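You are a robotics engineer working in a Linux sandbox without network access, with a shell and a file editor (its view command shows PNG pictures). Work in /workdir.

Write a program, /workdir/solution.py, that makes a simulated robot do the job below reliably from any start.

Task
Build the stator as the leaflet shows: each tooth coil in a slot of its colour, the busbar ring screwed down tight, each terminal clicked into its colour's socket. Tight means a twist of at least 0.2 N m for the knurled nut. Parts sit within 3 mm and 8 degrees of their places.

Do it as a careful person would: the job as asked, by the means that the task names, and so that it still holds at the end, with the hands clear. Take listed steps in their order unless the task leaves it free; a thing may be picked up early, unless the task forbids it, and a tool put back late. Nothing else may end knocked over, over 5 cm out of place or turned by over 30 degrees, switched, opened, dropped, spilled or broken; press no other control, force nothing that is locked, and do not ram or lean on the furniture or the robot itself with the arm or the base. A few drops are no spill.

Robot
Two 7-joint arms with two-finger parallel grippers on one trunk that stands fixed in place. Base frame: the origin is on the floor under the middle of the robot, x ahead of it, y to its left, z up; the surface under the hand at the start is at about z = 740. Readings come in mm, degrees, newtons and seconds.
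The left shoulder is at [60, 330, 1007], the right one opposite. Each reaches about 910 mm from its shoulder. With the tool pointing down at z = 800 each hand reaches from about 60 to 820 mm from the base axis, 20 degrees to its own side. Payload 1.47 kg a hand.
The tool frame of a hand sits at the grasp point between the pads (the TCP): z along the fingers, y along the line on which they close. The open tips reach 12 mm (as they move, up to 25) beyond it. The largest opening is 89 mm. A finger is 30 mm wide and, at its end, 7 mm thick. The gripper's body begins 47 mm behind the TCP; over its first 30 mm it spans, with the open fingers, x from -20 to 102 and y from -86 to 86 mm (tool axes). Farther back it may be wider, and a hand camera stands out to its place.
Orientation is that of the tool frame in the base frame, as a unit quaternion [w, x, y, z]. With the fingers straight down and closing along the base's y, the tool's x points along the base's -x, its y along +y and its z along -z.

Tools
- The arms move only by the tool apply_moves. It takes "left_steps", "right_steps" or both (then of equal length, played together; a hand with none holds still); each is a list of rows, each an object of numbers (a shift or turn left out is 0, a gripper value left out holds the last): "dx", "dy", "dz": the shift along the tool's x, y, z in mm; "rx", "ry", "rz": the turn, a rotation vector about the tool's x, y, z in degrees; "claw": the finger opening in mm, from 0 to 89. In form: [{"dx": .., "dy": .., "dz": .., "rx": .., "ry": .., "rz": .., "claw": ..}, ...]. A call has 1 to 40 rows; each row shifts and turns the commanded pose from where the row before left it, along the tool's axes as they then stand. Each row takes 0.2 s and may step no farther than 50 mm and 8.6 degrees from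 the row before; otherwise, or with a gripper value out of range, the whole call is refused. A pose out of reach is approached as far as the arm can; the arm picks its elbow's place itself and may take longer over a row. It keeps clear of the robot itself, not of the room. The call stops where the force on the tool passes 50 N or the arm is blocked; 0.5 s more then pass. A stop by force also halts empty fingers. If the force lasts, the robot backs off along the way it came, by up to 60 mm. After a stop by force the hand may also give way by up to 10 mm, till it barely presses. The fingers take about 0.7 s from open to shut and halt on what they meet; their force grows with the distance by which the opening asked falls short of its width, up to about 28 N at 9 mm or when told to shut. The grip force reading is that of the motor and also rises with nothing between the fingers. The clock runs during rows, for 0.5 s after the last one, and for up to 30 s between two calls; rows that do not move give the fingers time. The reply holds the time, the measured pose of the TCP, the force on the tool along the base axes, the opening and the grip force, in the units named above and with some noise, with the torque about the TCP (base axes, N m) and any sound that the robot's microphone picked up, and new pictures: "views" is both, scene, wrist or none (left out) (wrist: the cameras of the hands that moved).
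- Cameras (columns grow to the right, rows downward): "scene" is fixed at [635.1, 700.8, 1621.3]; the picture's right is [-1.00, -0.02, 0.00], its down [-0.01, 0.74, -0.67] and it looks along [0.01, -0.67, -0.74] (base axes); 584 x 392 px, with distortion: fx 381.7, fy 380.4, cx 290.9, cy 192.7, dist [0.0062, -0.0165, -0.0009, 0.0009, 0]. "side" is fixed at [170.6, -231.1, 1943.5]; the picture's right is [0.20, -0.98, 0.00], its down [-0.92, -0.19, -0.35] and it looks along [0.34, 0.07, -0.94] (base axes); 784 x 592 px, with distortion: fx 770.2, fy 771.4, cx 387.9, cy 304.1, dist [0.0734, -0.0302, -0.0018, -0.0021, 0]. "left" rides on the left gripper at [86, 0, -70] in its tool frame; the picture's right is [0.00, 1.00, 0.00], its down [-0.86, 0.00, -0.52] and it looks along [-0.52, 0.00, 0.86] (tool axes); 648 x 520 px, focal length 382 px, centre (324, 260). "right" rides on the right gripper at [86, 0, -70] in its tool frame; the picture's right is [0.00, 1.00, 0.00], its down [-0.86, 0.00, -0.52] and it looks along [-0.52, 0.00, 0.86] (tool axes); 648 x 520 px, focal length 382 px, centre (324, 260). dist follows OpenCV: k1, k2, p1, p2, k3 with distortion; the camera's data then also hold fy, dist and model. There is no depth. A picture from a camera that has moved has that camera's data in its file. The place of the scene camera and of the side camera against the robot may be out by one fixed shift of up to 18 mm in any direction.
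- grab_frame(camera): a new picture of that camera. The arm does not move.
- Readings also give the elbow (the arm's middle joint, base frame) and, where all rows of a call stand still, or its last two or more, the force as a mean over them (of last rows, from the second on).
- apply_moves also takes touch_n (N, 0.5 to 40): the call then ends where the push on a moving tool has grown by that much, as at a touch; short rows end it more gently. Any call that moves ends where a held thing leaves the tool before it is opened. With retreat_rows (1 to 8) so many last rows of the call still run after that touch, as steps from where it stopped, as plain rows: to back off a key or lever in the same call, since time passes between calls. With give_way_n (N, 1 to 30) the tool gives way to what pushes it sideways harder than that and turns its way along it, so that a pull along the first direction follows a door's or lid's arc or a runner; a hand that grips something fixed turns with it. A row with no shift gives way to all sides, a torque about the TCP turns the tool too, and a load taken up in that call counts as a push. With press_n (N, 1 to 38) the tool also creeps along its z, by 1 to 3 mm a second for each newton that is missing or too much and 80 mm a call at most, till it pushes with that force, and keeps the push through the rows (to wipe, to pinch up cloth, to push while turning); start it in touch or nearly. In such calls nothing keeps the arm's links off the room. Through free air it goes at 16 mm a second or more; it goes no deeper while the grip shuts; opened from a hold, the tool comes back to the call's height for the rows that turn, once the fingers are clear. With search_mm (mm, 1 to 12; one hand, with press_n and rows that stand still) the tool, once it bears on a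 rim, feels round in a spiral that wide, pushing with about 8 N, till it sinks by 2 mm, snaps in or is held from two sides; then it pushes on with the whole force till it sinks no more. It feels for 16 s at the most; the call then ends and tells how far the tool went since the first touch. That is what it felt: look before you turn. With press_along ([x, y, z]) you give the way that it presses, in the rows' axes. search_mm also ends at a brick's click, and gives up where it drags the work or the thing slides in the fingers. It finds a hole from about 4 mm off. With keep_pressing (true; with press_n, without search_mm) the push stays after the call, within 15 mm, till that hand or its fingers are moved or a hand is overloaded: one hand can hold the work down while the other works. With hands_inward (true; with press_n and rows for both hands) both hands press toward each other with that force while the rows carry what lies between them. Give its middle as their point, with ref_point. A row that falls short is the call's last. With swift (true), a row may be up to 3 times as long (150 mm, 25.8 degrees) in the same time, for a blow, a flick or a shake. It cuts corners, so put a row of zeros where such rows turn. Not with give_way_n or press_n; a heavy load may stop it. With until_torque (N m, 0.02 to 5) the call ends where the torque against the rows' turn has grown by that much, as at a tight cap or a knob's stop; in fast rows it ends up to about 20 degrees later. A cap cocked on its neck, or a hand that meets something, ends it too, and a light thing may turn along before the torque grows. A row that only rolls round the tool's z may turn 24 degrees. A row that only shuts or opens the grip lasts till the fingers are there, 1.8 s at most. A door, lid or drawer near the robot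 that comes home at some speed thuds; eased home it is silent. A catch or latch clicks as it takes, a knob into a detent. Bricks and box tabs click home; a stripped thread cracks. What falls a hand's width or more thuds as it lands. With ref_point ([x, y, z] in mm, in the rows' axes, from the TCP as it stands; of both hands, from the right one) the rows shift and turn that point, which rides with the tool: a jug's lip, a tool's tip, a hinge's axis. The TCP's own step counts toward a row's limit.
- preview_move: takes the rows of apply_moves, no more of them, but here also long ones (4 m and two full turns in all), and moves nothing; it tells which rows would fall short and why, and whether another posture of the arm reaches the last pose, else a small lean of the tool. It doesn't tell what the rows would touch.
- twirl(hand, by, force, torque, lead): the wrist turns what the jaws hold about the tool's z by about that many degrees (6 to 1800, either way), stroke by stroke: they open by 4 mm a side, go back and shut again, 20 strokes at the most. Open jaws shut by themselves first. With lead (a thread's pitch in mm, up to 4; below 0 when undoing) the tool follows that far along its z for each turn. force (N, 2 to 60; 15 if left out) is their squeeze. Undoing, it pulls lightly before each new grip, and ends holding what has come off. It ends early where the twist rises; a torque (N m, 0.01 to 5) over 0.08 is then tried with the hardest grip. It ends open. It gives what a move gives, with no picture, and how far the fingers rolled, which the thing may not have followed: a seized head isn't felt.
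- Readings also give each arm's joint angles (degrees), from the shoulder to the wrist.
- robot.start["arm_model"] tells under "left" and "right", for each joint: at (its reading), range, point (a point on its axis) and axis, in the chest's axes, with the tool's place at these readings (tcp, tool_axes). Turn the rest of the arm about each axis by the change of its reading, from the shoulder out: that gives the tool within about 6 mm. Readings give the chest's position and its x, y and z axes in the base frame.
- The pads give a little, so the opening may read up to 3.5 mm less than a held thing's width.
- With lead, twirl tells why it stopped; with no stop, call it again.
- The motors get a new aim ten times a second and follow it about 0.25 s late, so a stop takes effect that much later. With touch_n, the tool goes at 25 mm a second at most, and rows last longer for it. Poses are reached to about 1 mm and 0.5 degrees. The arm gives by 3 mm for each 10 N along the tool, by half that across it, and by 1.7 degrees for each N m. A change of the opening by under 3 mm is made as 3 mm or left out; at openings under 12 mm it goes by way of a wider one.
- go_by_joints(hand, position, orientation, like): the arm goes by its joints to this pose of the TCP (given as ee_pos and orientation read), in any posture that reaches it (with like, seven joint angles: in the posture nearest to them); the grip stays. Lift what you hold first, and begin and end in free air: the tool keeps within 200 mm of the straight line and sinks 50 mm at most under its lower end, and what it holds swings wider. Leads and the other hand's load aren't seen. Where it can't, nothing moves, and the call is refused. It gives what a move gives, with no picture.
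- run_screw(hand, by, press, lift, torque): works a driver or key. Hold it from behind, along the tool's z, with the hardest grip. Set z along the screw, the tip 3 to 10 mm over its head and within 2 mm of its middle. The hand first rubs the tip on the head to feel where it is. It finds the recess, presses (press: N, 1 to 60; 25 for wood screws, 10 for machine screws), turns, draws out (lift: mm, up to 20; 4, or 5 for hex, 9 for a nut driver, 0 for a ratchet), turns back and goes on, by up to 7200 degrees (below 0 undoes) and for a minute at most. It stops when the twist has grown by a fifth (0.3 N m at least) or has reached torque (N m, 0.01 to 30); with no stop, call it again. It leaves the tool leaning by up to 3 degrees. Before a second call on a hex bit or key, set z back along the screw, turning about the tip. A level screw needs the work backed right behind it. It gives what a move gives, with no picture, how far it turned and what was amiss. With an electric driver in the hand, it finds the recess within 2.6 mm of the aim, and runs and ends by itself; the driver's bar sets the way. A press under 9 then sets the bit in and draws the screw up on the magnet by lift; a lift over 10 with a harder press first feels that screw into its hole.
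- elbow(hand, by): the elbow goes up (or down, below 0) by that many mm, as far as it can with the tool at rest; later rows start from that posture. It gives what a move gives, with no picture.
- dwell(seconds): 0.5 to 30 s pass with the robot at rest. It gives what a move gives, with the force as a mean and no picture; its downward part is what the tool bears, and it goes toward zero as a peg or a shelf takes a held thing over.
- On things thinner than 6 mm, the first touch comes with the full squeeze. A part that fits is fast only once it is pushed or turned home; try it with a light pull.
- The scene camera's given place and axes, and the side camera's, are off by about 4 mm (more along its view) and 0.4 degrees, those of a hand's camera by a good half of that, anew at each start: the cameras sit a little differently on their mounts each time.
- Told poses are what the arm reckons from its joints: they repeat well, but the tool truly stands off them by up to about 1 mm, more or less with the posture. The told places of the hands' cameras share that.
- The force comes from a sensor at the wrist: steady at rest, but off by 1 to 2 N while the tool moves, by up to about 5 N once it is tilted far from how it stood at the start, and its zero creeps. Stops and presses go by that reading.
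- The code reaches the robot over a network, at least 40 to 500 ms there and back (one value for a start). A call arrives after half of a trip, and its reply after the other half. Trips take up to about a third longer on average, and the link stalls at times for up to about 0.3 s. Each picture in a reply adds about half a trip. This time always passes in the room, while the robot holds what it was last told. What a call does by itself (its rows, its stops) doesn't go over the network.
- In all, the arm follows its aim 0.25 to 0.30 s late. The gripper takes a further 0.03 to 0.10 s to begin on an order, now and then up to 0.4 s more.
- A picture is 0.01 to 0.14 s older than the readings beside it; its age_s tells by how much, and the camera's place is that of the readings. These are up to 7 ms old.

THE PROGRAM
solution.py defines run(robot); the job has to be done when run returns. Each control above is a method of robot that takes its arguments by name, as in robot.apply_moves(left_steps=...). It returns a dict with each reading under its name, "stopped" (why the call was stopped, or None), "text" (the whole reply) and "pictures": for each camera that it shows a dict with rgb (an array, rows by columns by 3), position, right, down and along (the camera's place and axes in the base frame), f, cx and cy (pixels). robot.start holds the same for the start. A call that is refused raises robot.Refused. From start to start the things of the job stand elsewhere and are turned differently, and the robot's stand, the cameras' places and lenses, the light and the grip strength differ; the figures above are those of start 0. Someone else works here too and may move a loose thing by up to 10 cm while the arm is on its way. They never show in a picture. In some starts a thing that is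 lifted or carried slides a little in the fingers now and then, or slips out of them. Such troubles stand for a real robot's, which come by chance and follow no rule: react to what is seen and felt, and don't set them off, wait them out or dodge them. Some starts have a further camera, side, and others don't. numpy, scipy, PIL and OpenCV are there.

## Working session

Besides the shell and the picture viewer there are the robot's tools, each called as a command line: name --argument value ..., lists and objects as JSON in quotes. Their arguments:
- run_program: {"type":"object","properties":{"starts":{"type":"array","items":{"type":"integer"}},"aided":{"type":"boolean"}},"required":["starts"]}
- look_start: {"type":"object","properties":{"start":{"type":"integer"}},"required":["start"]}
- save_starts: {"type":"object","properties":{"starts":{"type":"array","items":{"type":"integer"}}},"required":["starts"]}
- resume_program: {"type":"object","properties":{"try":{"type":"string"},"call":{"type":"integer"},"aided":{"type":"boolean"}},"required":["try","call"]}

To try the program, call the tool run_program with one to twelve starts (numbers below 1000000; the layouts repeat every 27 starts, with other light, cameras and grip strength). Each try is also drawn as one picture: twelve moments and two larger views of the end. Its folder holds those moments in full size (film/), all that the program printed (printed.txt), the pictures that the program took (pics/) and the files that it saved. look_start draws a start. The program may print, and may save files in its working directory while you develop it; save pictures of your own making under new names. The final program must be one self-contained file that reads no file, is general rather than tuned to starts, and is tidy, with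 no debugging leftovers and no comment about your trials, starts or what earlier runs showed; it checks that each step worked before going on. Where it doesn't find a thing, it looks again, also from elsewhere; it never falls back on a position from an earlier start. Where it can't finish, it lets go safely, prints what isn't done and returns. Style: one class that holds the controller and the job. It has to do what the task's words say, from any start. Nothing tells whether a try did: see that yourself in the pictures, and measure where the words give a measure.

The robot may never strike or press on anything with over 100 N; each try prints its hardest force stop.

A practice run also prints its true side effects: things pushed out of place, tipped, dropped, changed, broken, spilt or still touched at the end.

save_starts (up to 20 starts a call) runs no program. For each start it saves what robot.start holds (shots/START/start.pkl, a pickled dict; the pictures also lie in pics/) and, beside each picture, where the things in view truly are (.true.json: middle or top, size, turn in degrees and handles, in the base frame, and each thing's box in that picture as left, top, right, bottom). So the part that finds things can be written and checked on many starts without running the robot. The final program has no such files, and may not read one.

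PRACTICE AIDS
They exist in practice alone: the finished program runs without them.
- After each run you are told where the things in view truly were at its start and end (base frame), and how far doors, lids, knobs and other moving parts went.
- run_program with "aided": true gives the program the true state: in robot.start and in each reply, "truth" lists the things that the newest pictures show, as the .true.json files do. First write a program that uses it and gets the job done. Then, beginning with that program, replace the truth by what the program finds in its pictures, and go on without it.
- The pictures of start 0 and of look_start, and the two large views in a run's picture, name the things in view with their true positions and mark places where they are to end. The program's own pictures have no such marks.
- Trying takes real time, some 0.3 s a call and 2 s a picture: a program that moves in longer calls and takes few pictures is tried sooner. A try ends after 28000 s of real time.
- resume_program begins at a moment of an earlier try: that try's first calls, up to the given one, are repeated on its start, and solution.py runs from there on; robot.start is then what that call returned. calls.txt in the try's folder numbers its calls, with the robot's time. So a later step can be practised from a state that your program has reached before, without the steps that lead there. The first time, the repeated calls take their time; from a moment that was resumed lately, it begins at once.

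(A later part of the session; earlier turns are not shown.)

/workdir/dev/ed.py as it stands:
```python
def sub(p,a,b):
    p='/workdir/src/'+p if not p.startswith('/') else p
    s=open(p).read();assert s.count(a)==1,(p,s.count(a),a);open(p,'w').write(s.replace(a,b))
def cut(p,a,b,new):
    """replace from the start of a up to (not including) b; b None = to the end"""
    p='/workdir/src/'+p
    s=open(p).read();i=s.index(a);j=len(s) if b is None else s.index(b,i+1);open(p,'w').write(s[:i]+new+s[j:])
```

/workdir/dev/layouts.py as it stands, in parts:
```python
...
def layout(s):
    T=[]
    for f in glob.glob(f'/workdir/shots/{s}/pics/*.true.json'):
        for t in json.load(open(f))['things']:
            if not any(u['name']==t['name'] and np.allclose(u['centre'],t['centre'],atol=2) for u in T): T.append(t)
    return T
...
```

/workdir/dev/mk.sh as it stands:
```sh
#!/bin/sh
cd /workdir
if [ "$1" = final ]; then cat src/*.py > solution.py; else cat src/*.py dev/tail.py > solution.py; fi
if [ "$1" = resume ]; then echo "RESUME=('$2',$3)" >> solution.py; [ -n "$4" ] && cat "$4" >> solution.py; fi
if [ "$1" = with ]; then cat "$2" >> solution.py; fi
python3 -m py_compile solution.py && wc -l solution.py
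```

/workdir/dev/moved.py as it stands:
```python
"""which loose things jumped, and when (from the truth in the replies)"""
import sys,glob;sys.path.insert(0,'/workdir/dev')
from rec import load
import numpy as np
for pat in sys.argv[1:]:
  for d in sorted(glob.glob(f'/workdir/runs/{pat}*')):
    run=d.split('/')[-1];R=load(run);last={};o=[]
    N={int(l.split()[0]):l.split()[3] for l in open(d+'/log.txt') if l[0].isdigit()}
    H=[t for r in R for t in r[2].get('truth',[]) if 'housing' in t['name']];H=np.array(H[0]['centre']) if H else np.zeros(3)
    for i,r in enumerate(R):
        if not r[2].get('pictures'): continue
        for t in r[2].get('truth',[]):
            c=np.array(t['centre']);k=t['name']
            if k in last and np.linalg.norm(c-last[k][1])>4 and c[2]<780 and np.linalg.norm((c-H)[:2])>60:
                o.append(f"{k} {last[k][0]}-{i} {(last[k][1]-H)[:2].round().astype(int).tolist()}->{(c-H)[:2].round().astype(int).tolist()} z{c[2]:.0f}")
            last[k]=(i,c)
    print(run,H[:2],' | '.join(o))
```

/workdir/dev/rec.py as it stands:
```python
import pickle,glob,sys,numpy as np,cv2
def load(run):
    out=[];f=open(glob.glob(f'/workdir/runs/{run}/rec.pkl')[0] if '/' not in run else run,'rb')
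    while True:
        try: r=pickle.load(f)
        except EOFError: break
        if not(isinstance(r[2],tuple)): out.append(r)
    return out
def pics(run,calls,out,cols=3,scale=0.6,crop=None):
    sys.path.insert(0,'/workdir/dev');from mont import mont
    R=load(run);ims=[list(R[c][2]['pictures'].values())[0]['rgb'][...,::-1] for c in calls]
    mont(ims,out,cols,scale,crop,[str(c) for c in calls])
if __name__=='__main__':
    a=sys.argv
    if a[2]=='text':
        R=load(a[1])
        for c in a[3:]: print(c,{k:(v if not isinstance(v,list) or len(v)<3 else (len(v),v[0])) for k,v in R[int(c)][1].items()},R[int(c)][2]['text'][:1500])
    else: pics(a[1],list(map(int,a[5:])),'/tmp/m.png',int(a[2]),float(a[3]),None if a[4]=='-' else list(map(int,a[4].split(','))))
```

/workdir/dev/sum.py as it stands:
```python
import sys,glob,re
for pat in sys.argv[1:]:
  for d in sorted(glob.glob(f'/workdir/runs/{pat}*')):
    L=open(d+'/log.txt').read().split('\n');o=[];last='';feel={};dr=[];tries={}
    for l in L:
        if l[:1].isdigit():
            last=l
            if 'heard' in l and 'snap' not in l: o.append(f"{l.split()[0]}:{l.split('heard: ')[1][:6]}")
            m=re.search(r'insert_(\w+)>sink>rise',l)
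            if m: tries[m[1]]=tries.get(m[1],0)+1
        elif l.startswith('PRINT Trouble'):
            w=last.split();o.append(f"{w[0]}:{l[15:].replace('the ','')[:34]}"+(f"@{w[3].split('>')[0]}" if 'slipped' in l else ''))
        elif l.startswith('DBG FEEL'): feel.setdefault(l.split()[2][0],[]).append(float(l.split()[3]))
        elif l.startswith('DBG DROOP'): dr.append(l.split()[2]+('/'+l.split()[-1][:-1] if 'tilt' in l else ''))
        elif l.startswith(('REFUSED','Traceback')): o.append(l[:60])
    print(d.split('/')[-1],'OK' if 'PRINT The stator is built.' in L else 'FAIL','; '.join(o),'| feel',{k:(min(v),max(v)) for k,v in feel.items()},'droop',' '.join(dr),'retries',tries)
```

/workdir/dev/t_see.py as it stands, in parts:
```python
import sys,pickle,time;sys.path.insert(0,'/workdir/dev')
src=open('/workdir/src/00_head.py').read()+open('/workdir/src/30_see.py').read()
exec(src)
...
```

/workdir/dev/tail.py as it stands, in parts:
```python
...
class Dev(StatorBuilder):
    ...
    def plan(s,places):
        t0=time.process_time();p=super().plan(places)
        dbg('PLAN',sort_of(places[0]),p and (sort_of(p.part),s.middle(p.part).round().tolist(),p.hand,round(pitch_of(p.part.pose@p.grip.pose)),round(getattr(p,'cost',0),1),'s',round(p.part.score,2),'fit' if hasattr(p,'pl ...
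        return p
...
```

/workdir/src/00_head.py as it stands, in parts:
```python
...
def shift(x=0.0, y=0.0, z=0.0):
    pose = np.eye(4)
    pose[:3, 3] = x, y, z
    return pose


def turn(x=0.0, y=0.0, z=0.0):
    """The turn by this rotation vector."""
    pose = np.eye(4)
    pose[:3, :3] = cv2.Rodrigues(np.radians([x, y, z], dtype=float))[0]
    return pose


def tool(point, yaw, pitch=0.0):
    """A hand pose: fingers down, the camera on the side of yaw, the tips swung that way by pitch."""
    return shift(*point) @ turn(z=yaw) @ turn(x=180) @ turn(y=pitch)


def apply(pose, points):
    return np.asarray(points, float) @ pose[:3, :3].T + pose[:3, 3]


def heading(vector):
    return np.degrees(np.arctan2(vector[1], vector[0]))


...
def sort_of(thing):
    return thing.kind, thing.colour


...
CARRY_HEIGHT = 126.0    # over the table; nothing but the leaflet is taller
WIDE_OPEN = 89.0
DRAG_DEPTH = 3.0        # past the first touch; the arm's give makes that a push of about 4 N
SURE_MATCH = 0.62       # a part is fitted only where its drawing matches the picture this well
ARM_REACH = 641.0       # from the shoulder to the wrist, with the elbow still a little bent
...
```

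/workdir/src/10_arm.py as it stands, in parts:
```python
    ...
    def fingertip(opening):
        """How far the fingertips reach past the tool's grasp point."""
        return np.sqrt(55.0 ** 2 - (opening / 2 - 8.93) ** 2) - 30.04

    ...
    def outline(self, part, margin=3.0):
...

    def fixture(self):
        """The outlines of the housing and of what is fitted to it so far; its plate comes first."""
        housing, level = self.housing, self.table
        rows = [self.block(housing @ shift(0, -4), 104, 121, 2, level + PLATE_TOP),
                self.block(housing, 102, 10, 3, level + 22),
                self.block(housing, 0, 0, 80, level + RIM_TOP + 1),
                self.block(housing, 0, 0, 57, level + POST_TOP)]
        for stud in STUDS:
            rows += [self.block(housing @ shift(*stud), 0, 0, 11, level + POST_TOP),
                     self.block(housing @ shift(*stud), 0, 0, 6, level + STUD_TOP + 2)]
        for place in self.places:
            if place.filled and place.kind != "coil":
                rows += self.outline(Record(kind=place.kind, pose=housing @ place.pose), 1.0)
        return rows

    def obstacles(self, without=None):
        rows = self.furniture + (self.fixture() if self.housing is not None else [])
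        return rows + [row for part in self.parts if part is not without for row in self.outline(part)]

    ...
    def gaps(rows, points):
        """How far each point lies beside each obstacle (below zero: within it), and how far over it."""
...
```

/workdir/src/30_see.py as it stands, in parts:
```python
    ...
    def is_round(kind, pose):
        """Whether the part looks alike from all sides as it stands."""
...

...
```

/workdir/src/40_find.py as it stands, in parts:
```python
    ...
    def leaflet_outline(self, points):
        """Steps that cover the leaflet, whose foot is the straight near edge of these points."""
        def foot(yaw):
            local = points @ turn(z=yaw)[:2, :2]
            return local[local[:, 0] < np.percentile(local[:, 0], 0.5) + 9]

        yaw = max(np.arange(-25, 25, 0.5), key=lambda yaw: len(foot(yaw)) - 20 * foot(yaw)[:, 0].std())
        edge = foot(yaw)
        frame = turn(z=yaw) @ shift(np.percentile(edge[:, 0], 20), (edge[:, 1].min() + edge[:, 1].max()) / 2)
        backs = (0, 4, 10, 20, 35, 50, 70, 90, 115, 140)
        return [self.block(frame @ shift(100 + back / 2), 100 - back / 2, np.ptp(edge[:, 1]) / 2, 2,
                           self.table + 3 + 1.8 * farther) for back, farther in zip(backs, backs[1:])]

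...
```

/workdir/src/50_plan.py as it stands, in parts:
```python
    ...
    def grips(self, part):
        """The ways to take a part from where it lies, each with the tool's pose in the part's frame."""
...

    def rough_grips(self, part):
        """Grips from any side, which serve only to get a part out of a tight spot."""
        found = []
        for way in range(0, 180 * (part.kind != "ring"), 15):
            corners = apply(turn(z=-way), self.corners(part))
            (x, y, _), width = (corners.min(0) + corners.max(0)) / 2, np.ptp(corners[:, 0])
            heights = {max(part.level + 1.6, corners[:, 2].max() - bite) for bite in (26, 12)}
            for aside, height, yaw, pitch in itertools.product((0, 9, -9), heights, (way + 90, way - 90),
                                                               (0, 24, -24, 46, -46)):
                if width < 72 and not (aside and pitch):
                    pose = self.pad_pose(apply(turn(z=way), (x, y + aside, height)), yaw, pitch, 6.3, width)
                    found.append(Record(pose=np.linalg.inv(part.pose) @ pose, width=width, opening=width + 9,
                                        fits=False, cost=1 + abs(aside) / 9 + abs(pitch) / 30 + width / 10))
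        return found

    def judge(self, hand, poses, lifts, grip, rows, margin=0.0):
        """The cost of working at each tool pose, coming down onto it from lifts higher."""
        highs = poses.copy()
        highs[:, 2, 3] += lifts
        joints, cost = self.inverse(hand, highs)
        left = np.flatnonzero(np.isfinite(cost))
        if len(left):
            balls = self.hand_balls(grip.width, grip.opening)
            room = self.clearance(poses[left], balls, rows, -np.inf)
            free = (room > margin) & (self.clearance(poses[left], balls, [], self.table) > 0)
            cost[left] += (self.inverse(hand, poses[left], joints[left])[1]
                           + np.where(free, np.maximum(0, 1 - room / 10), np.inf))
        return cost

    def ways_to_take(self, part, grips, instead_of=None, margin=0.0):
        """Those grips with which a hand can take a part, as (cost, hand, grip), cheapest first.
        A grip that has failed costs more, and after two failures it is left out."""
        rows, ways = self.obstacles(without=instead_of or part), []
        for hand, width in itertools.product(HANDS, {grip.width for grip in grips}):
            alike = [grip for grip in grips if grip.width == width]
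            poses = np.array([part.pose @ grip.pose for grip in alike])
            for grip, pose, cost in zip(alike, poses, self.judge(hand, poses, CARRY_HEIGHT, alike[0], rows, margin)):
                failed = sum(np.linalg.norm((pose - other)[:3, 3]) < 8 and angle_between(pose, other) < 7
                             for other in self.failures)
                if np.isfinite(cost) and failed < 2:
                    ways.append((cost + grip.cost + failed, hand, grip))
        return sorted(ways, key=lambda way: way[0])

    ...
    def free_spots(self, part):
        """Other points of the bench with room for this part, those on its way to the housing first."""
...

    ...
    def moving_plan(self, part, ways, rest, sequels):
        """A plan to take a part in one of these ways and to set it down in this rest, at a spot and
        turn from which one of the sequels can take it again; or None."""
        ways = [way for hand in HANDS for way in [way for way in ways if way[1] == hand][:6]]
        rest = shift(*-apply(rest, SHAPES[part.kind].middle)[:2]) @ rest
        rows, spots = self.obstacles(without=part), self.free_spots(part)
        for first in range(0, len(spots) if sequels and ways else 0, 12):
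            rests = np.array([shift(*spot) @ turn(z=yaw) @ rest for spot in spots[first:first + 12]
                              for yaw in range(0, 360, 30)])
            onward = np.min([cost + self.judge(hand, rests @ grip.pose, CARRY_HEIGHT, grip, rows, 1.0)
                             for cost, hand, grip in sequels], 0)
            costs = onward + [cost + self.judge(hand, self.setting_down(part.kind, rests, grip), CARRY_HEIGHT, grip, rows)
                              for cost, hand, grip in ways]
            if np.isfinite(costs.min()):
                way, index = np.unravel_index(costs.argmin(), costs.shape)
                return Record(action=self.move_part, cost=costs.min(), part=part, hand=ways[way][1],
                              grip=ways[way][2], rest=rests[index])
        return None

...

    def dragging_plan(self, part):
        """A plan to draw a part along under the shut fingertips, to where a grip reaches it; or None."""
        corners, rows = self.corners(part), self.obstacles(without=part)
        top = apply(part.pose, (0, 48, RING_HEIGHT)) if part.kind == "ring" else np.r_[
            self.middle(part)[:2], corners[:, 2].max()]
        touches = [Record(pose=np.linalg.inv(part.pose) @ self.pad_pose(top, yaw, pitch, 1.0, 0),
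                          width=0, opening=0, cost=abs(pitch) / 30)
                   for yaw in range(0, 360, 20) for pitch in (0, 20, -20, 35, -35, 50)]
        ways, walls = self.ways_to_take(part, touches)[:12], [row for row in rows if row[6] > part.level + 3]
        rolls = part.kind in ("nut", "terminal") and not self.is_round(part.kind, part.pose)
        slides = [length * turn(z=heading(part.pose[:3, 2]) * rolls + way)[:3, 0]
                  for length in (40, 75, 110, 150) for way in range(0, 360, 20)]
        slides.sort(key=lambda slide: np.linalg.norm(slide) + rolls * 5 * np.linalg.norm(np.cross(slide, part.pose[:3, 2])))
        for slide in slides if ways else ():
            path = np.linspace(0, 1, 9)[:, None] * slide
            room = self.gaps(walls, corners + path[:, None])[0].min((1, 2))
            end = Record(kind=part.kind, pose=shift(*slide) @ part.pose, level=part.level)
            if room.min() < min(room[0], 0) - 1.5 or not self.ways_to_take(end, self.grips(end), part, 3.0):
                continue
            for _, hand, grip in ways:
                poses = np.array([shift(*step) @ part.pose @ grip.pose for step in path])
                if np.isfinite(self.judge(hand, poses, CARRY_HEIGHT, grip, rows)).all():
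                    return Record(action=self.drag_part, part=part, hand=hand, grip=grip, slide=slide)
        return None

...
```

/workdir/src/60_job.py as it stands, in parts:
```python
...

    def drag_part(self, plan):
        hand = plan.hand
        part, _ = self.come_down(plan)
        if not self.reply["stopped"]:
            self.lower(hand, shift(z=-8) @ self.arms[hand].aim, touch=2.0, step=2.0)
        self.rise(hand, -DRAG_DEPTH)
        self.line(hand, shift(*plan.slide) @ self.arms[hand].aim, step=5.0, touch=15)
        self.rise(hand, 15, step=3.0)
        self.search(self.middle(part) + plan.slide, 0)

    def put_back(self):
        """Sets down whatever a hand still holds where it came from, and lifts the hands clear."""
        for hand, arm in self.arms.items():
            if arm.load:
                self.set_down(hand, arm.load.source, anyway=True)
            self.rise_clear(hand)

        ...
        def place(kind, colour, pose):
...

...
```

```bash
cd /workdir && rm dev/moved.py && python3 - <<'EOF' | head -20
import sys;sys.path.insert(0,'/workdir/dev')
from rec import load
R=load('017_start44');last=None
for i,r in enumerate(R):
    for t in r[2].get('truth',[]):
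        if t['name']=='blue terminal' and t['centre']!=last: last=t['centre'];print(i,t['centre'],t['yaw'],t['tilt'])
print([t for t in R[0][2]['truth'] if 'holder' in t['name']])
EOF
python3 dev/sum.py 017_start44 | cut -c1-400; grep -n "PLAN" runs/017_start44/log.txt | sed -n 1,20p | cut -c1-150
```

```text
0 [695.0, 0.0, 747.0] -90.0 90
[{'name': 'terminal holder', 'centre': [715.0, 210.0, 747.0], 'size': [130.0, 44.0, 15.0], 'yaw': -90.0, 'tilt': 0, 'foot_top_z': [740.0, 755.0]}]
017_start44 FAIL 378:chosen grip does not reach termina; 419:chosen grip does not reach termina; 460:chosen grip does not reach termina; 555:chosen grip does not reach termina | feel {'c': (-0.8, 0.4), 'r': (0.9, 0.9), 'n': (0.4, 0.4)} droop  retries {}
49:DBG PLAN ('coil', 'red') (('coil', 'red'), [598.0, 444.0, 772.0], 'left', 0, np.float64(1.4), 'fit') missing {} n 15 cpu 0.2
69:DBG PLAN ('coil', 'red') (('coil', 'red'), [486.0, 392.0, 772.0], 'left', 0, np.float64(1.7), 'fit') missing {} n 14 cpu 0.1
88:DBG PLAN ('coil', 'red') (('coil', 'red'), [745.0, -7.0, 772.0], 'right', 24, np.float64(2.9), 'fit') missing {} n 13 cpu 0.0
109:DBG PLAN ('coil', 'yellow') (('coil', 'yellow'), [484.0, 331.0, 772.0], 'left', 0, np.float64(1.0), 'fit') missing {} n 12 cpu 0.1
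129:DBG PLAN ('coil', 'yellow') (('coil', 'yellow'), [716.0, 384.0, 772.0], 'left', 0, np.float64(1.7), 'fit') missing {} n 11 cpu 0.1
149:DBG PLAN ('coil', 'yellow') (('coil', 'yellow'), [769.0, -70.0, 772.0], 'right', 24, np.float64(3.6), ('to', [525.0, 150.0])) missing {} n 10 cpu 
168:DBG PLAN ('coil', 'yellow') (('coil', 'yellow'), [525.0, 150.0, 772.0], 'right', 0, np.float64(0.9), 'fit') missing {} n 10 cpu 0.1
187:DBG PLAN ('coil', 'blue') (('coil', 'blue'), [467.0, -278.0, 772.0], 'right', 0, np.float64(1.0), 'fit') missing {} n 9 cpu 0.1
206:DBG PLAN ('coil', 'blue') (('coil', 'blue'), [392.0, 86.0, 772.0], 'left', 0, np.float64(1.1), 'fit') missing {} n 8 cpu 0.1
226:DBG PLAN ('coil', 'blue') (('coil', 'blue'), [860.0, 295.0, 772.0], 'left', 24, np.float64(4.0), 'fit') missing {} n 7 cpu 0.0
245:DBG PLAN ('ring', None) (('ring', None), [658.0, -321.0, 747.0], 'right', 0, np.float64(1.6), 'fit') missing {} n 6 cpu 0.0
265:DBG PLAN ('nut', None) (('nut', None), [387.0, 22.0, 748.0], 'right', 0, np.float64(0.4), 'fit') missing {} n 5 cpu 0.1
295:DBG PLAN ('nut', None) (('nut', None), [775.0, 67.0, 748.0], 'left', -24, np.float64(2.6), ('to', [525.0, 150.0])) missing {} n 4 cpu 1.0
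314:DBG PLAN ('nut', None) (('nut', None), [525.0, 150.0, 748.0], 'right', 0, np.float64(0.4), 'fit') missing {} n 4 cpu 0.1
342:DBG PLAN ('terminal', 'blue') None missing {} n 3 cpu 0.5
365:DBG PLAN ('terminal', 'blue') None missing {} n 3 cpu 0.5
384:DBG PLAN ('terminal', 'blue') None missing {} n 3 cpu 0.5
403:DBG PLAN ('terminal', 'blue') (('terminal', 'blue'), [690.0, 2.0, 759.0], 'left', 55, np.float64(2.8), 'fit') missing {} n 3 cpu 0.0
411:DBG PLAN ('terminal', 'blue') None missing {} n 3 cpu 0.5
429:DBG PLAN ('terminal', 'blue') None missing {} n 3 cpu 0.5
```

```bash
cd /workdir && cat dev/ed.py && cp -r src src_v2 && cat > /tmp/e.py <<'EOF'
exec(open('/workdir/dev/ed.py').read())
cut('50_plan.py','    def rough_grips','    def judge','''    def rough_grips(self, part):
        """Grips from any side and with any bit of the pads, to get a part out of a tight spot."""
        found, rolls = [], part.kind != "coil" and not self.is_round(part.kind, part.pose)
        for way in heading(part.pose[:3, 2 * rolls]) + np.arange(0, 180 * (part.kind != "ring"), 15):
            corners = apply(turn(z=-way), self.corners(part))
            (x, y, z), (width, length, tall) = (corners.min(0) + corners.max(0)) / 2, np.ptp(corners, axis=0)
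            point = apply(turn(z=way), (x, y, z if rolls else z + tall / 2 - 4))
            for yaw, pitch in itertools.product((way + 90, way - 90), (0, 10, -10, 22, -22, 35, -35, 48, -48, 60)):
                level = tool(point, yaw, pitch) @ shift(z=-self.fingertip(width))
                for aside, bite in itertools.product((0, 0.6, -0.6, 1, -1), (2, 6, 14)):
                    pose = level @ shift(aside * max(12, length / 2 - 1), 0, bite)
                    lowest = pose[2, 3] + self.fingertip(width) * pose[2, 2] - 15 * abs(pose[2, 0])
                    if width < 72 and lowest > part.level + 1:
                        found.append(Record(pose=np.linalg.inv(part.pose) @ pose, width=width, opening=width + 7,
                                            fits=False, cost=2 * abs(aside) + abs(pitch) / 30 + width / 10 + 4 / bite))
        return found

''')
sub('40_find.py','backs = (0, 4, 10, 20, 35, 50, 70, 90, 115, 140)','backs = np.r_[0:15:3, 15:50:7, 50:141:18]')
sub('40_find.py','self.table + 3 + 1.8 * farther','self.table + 1.8 * farther')
EOF
python3 /tmp/e.py && python3 dev/t_tight.py 5 terminal,nut edge,plate,leaf | cut -c1-330
```

```text
def sub(p,a,b):
    p='/workdir/src/'+p if not p.startswith('/') else p
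    s=open(p).read();assert s.count(a)==1,(p,s.count(a),a);open(p,'w').write(s.replace(a,b))
def cut(p,a,b,new):
    """replace from the start of a up to (not including) b; b None = to the end"""
    p='/workdir/src/'+p
    s=open(p).read();i=s.index(a);j=len(s) if b is None else s.index(b,i+1);open(p,'w').write(s[:i]+new+s[j:])
terminal edge 55 / 60 23 s [(113, -56, 86), (114, -28, 96), (122, -52, 176), (121, 67, 11), (115, -12, 99)]
terminal plate 59 / 60 13 s [(-83, -35, 94)]
terminal leaf 43 / 60 19 s [(218, -28, 84), (209, -68, 58), (228, -91, 105), (220, 53, 151), (234, -72, 134), (226, 101, 68), (231, 15, 81), (229, -130, 102), (231, 13, 67), (228, -88, 118), (228, -42, 83), (302, -141, 18), (229, -44, 101), (266, -139, 12)]
nut edge 59 / 60 23 s [(119, -16, 0)]
nut plate 59 / 60 19 s [(76, 63, 0)]
nut leaf 54 / 60 20 s [(204, -47, 0), (267, -144, 0), (269, -142, 0), (285, -142, 0), (196, 18, 0), (189, -53, 0)]
```

```bash
cd /workdir && cat > /tmp/e.py <<'EOF'
exec(open('/workdir/dev/ed.py').read())
cut('50_plan.py','    def dragging_plan',None,'''    def hemmed_in(self):
        """The nuts and terminals that no proper grip would reach beside the finished stator."""
        rows = self.furniture + self.fixture(finished=True)
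        return [part for part in self.parts if part.kind in ("nut", "terminal")
                and not self.ways_to_take(part, self.grips(part), rows)]

    def plans(self, places):
        """Plans, or None, that bring a loose part to one of these places or nearer to that; the best first."""
        if places[0].kind == "ring":
            yield from map(self.clearing_plan, self.hemmed_in())
        wanted = [part for part in self.parts if sort_of(part) == sort_of(places[0])]
        for planner in (self.direct_plan, self.staging_plan):
            yield from sorted(filter(None, (planner(part, places) for part in wanted)), key=lambda plan: plan.cost)
        neighbours = [other for part in wanted for other in self.parts if sort_of(other) != sort_of(part)
                      and self.gaps(self.outline(other), self.corners(part))[0].min() < 35]
        yield from map(self.clearing_plan, wanted + neighbours)

    def plan(self, places):
        return next(filter(None, self.plans(places)), None)
''')
sub('50_plan.py','''    def ways_to_take(self, part, grips, instead_of=None, margin=0.0):''','''    def ways_to_take(self, part, grips, rows=None):''')
sub('50_plan.py','''rows, ways = self.obstacles(without=instead_of or part), []''','''rows, ways = rows or self.obstacles(without=part), []''')
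sub('50_plan.py','''self.judge(hand, poses, CARRY_HEIGHT, alike[0], rows, margin)''','''self.judge(hand, poses, CARRY_HEIGHT, alike[0], rows)''')
sub('50_plan.py','''rows, spots = self.obstacles(without=part), self.free_spots(part)''','''rows, spots = self.obstacles(without=part, finished=True), self.free_spots(part)''')
sub('50_plan.py','''CARRY_HEIGHT, grip, rows, 1.0)''','''CARRY_HEIGHT, grip, rows, 3.0)''')
sub('10_arm.py','''    def fixture(self):
        """The outlines of the housing and of what is fitted to it so far; its plate comes first."""''','''    def fixture(self, finished=False):
        """The outlines of the housing, its plate first, and of what is fitted so far or in the end."""''')
sub('10_arm.py','''if place.filled and place.kind != "coil":''','''if (finished or place.filled) and place.kind != "coil":''')
sub('10_arm.py','''    def obstacles(self, without=None):
        rows = self.furniture + (self.fixture() if''','''    def obstacles(self, without=None, finished=False):
        rows = self.furniture + (self.fixture(finished) if''')
cut('60_job.py','    def drag_part','    def put_back','')
sub('00_head.py','''DRAG_DEPTH = 3.0        # past the first touch; the arm's give makes that a push of about 4 N
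''','')
EOF
python3 /tmp/e.py && python3 dev/t_plan2.py 1 2 3 4 7 8 12 13 19 21 22 25 | cut -c1-260; python3 - <<'EOF'
import sys;sys.path.insert(0,'/workdir/dev')
from layouts import layout
for st in range(27):
    T=layout(st);print(st,[(t['name'][0],int(t['centre'][0]),int(t['centre'][1]),int(t['yaw'])) for t in T if 'terminal' in t['name']],[(int(t['centre'][0]),int(t['centre'][1])) for t in T if 'nut' in t['name']])
EOF
```

```text
1 [7, 7] cR0/2.2 cR12/2.5 *cR24/3.8 cR0/1.2 cR0/1.1 cR0/1.4 cL12/2.2 cL0/1.0 cR0/1.1 cL0/2.0 *rR0/2.2 rR0/1.4 nR0/0.4 nR0/0.4 *tL-24/4.2 tR55/1.5 tL55/2.2 tL55/1.8 4.5
2 [6, 7] cR0/1.3 cL0/1.5 *cL-12/3.3 cR0/1.2 cR0/1.2 cL0/1.4 cL0/2.2 cL0/1.0 cL0/1.0 cR0/1.0 rR0/1.7 nL0/0.7 nL12/1.3 *tL-12/4.1 tR55/1.6 *tL0/2.4 tR55/1.7 tL55/1.8 3.9
3 [7, 6] cL0/1.1 cL0/1.3 cL0/1.4 cL0/1.1 cL12/2.2 *cL24/3.3 cR0/1.0 cL0/1.4 cL0/1.9 cL-24/3.3 rR12/2.9 nL0/0.3 nL0/0.7 *tL0/3.7 tL55/1.9 *tL0/2.6 tR55/1.9 *tL12/3.5 tL55/1.7 3.8
4 [7, 6] cL0/1.4 cR0/1.4 *cR0/1.8 cL0/1.4 cR0/1.0 cL0/1.4 cL0/1.6 cL12/2.0 cR24/2.9 cL24/3.2 *tL12/1.9 rR12/2.5 nL0/0.3 nL0/0.4 *tL12/3.7 tL55/1.9 *tL-12/3.5 tR55/2.0 tR55/2.1 5.6
7 [6, 7] cL0/1.2 cR0/1.3 cR0/1.4 cL0/1.3 cR0/1.4 cL0/1.9 cR0/1.2 cL0/1.5 *cL46/5.3 cR0/1.0 *rR0/2.2 rR0/1.4 nL0/0.4 nL12/1.8 tR55/1.6 *tR24/4.5 tL55/2.0 *tR0/2.6 tR55/2.0 4.7
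8 [7, 7] cL0/1.2 cR0/1.3 cL12/2.2 cR0/0.9 cL0/1.5 cL12/1.7 cR0/1.4 cL12/1.9 *cL46/6.3 cL0/1.3 rR0/1.4 nL0/0.3 nL0/0.7 *tR24/5.5 tR55/1.6 tL55/2.0 *tL12/3.4 tL55/1.7 2.9
12 [7, 7] cL0/1.1 cL0/1.1 cR0/1.6 cL0/1.0 cR0/1.3 cL0/1.9 cL0/1.1 cR0/1.3 cL0/1.5 rR0/2.4 nR0/0.4 nL12/2.1 *tL0/2.8 tL55/1.9 *tL12/3.7 tL55/1.9 tL55/1.8 2.6
13 [7, 7] cR0/1.4 cL0/1.9 cR24/3.3 cR0/1.2 cR12/2.0 cL-12/2.7 cL0/1.3 cR0/1.3 cL0/1.3 *rR0/2.6 rR0/1.8 nL0/0.4 *nL24/4.3 nR12/1.1 *tL0/2.1 tR55/1.5 *tL46/6.4 tR55/1.8 tL55/2.0 4.5
19 [6, 7] cR0/1.0 cR0/1.3 cL-12/2.4 cR0/1.2 cR0/1.3 cR12/2.1 cR0/1.1 cL0/1.3 cL0/1.3 *rR36/6.4 rR0/1.2 nR0/0.4 nL12/1.5 tL55/2.1 *tL-36/6.0 tR55/1.9 tL55/1.8 3.3
21 [7, 6] cL0/1.1 cR0/1.6 cL24/3.0 cL0/1.1 cL0/1.3 cL24/3.1 cL0/1.1 cR0/1.2 cL0/1.6 *tL12/2.0 *rR12/2.9 rL0/1.2 nL0/0.4 nL0/0.5 *tL0/3.2 tL55/1.9 *tL0/2.8 tL55/1.9 *tL0/2.4 tL55/1.6 6.3
22 [7, 7] cR0/1.0 cL0/1.3 cL0/1.4 cR0/1.0 cL0/1.0 cL0/1.4 cR0/0.9 cL0/1.3 cL0/1.3 *rR24/5.6 rR0/2.1 nL0/0.4 nL12/1.1 tL55/1.9 *tL0/2.5 tR55/1.9 tL55/2.0 3.1
25 [5, 7] cR0/1.1 cL12/1.9 cL24/4.5 cR0/0.9 cL0/1.7 *cL36/4.7 cR0/1.2 cR0/1.3 cL12/2.1 cL12/2.3 *tR36/4.1 *rR0/2.2 rR0/1.4 nR0/0.4 *nL0/0.9 nR0/0.4 tL55/2.2 tR55/2.0 *tL0/2.5 tL55/1.7 7.3
0 [('r', 563, 72, 112), ('y', 542, 250, 89), ('b', 592, 330, -77), ('t', 715, 160, -90)] [(637, 379), (628, 241)]
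1 [('r', 591, 438, -38), ('y', 634, 90, -119), ('b', 802, 197, -137)] [(451, 89), (481, 180)]
2 [('r', 592, 193, -128), ('y', 658, 327, 119), ('b', 777, 200, 135), ('t', 715, 160, -90)] [(712, 39), (741, 261)]
3 [('r', 774, 334, -174), ('y', 684, 485, 23), ('b', 515, 242, 6)] [(652, 301), (438, 385)]
4 [('r', 721, 59, 101), ('y', 366, 428, 177), ('b', 758, 487, 175)] [(571, 492), (536, 363)]
5 [('r', 638, 338, 85), ('y', 740, -98, 39), ('b', 671, 260, -111)] [(579, 369), (847, 338)]
6 [('r', 597, 116, -67), ('y', 716, 33, -153), ('b', 663, 360, 59), ('t', 715, 160, -90)] [(401, 86), (719, 385)]
7 [('r', 532, 100, 132), ('y', 730, -3, 169), ('b', 643, 150, -5)] [(734, 382), (749, 258)]
8 [('r', 782, 293, -171), ('y', 615, 330, -104), ('b', 779, -25, 145)] [(592, 494), (434, 308)]
9 [('r', 623, 423, -144), ('y', 713, 445, -91), ('b', 577, 326, 158)] [(549, 438), (597, 570)]
10 [('r', 645, 138, 33), ('y', 663, -270, -101), ('b', 596, 48, 162)] [(790, 219), (579, 104)]
11 [('r', 537, 272, 11), ('y', 630, 482, 90), ('b', 721, 127, -159), ('t', 715, 260, -90)] [(650, 233), (664, 376)]
12 [('r', 634, 205, -117), ('y', 749, 103, -142), ('b', 691, 426, -144), ('t', 715, 310, -90)] [(377, 157), (786, 162)]
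13 [('r', 476, 399, -55), ('y', 876, 313, 122), ('b', 643, 439, -2)] [(731, 323), (854, 245)]
14 [('r', 656, 236, -107), ('y', 546, 80, 105), ('b', 420, 301, -142)] [(850, 163), (622, 164)]
15 [('r', 721, 131, 65), ('y', 730, 20, 132), ('b', 466, 306, -27)] [(556, 138), (794, 346)]
16 [('r', 643, 295, -69), ('y', 446, 290, 155), ('b', 811, 381, -33)] [(555, 307), (469, 492)]
17 [('r', 662, 390, -171), ('y', 621, 234, -61), ('b', 695, 0, -90)] [(387, 22), (775, 68)]
18 [('r', 544, 266, 7), ('y', 696, 543, -89), ('b', 779, 262, -168)] [(461, 251), (579, 548)]
19 [('r', 764, 340, -34), ('y', 717, -51, 107), ('b', 619, 282, -76)] [(470, 68), (787, 232)]
20 [('r', 791, 338, 148), ('y', 767, 135, -80), ('b', 672, 163, 35), ('t', 715, 260, -90)] [(733, 416), (572, 494)]
21 [('r', 725, 102, 2), ('y', 719, 489, -152), ('b', 741, 198, -136), ('t', 715, 360, -90)] [(651, 431), (505, 481)]
22 [('r', 427, 114, -135), ('y', 586, 234, -21), ('b', 735, 438, 78)] [(606, 315), (786, 404)]
23 [('r', 836, 349, 77), ('y', 761, 137, 96), ('b', 651, 302, -29), ('t', 715, 260, -90)] [(492, 383), (703, 401)]
24 [('r', 526, 137, -160), ('y', 783, 273, -8), ('b', 797, 236, -165)] [(647, 71), (630, 287)]
25 [('r', 738, 344, -151), ('y', 811, -18, 2), ('b', 596, 201, -58)] [(481, 74), (734, 261)]
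26 [('r', 778, 178, -125), ('y', 823, 461, -106), ('b', 607, 585, -117)] [(698, 582), (567, 352)]
```

```bash
cd /workdir && sed -i "s/ if hasattr(p,'rest') else ('drag',p.slide.round().tolist()))/)/; s/round(getattr(p,'cost',0),1)/float(round(p.cost,1))/" dev/tail.py && grep -n "dbg('PLAN'" dev/tail.py | cut -c150-420 && dev/mk.sh
```

```text
at(round(p.cost,1)),'s',round(p.part.score,2),'fit' if hasattr(p,'place') else ('to',p.rest[:2,3].round().tolist())),'missing',dict(s.missing()),'n',len(s.parts),'cpu',round(time.process_time()-t0,1))
1488 solution.py
```

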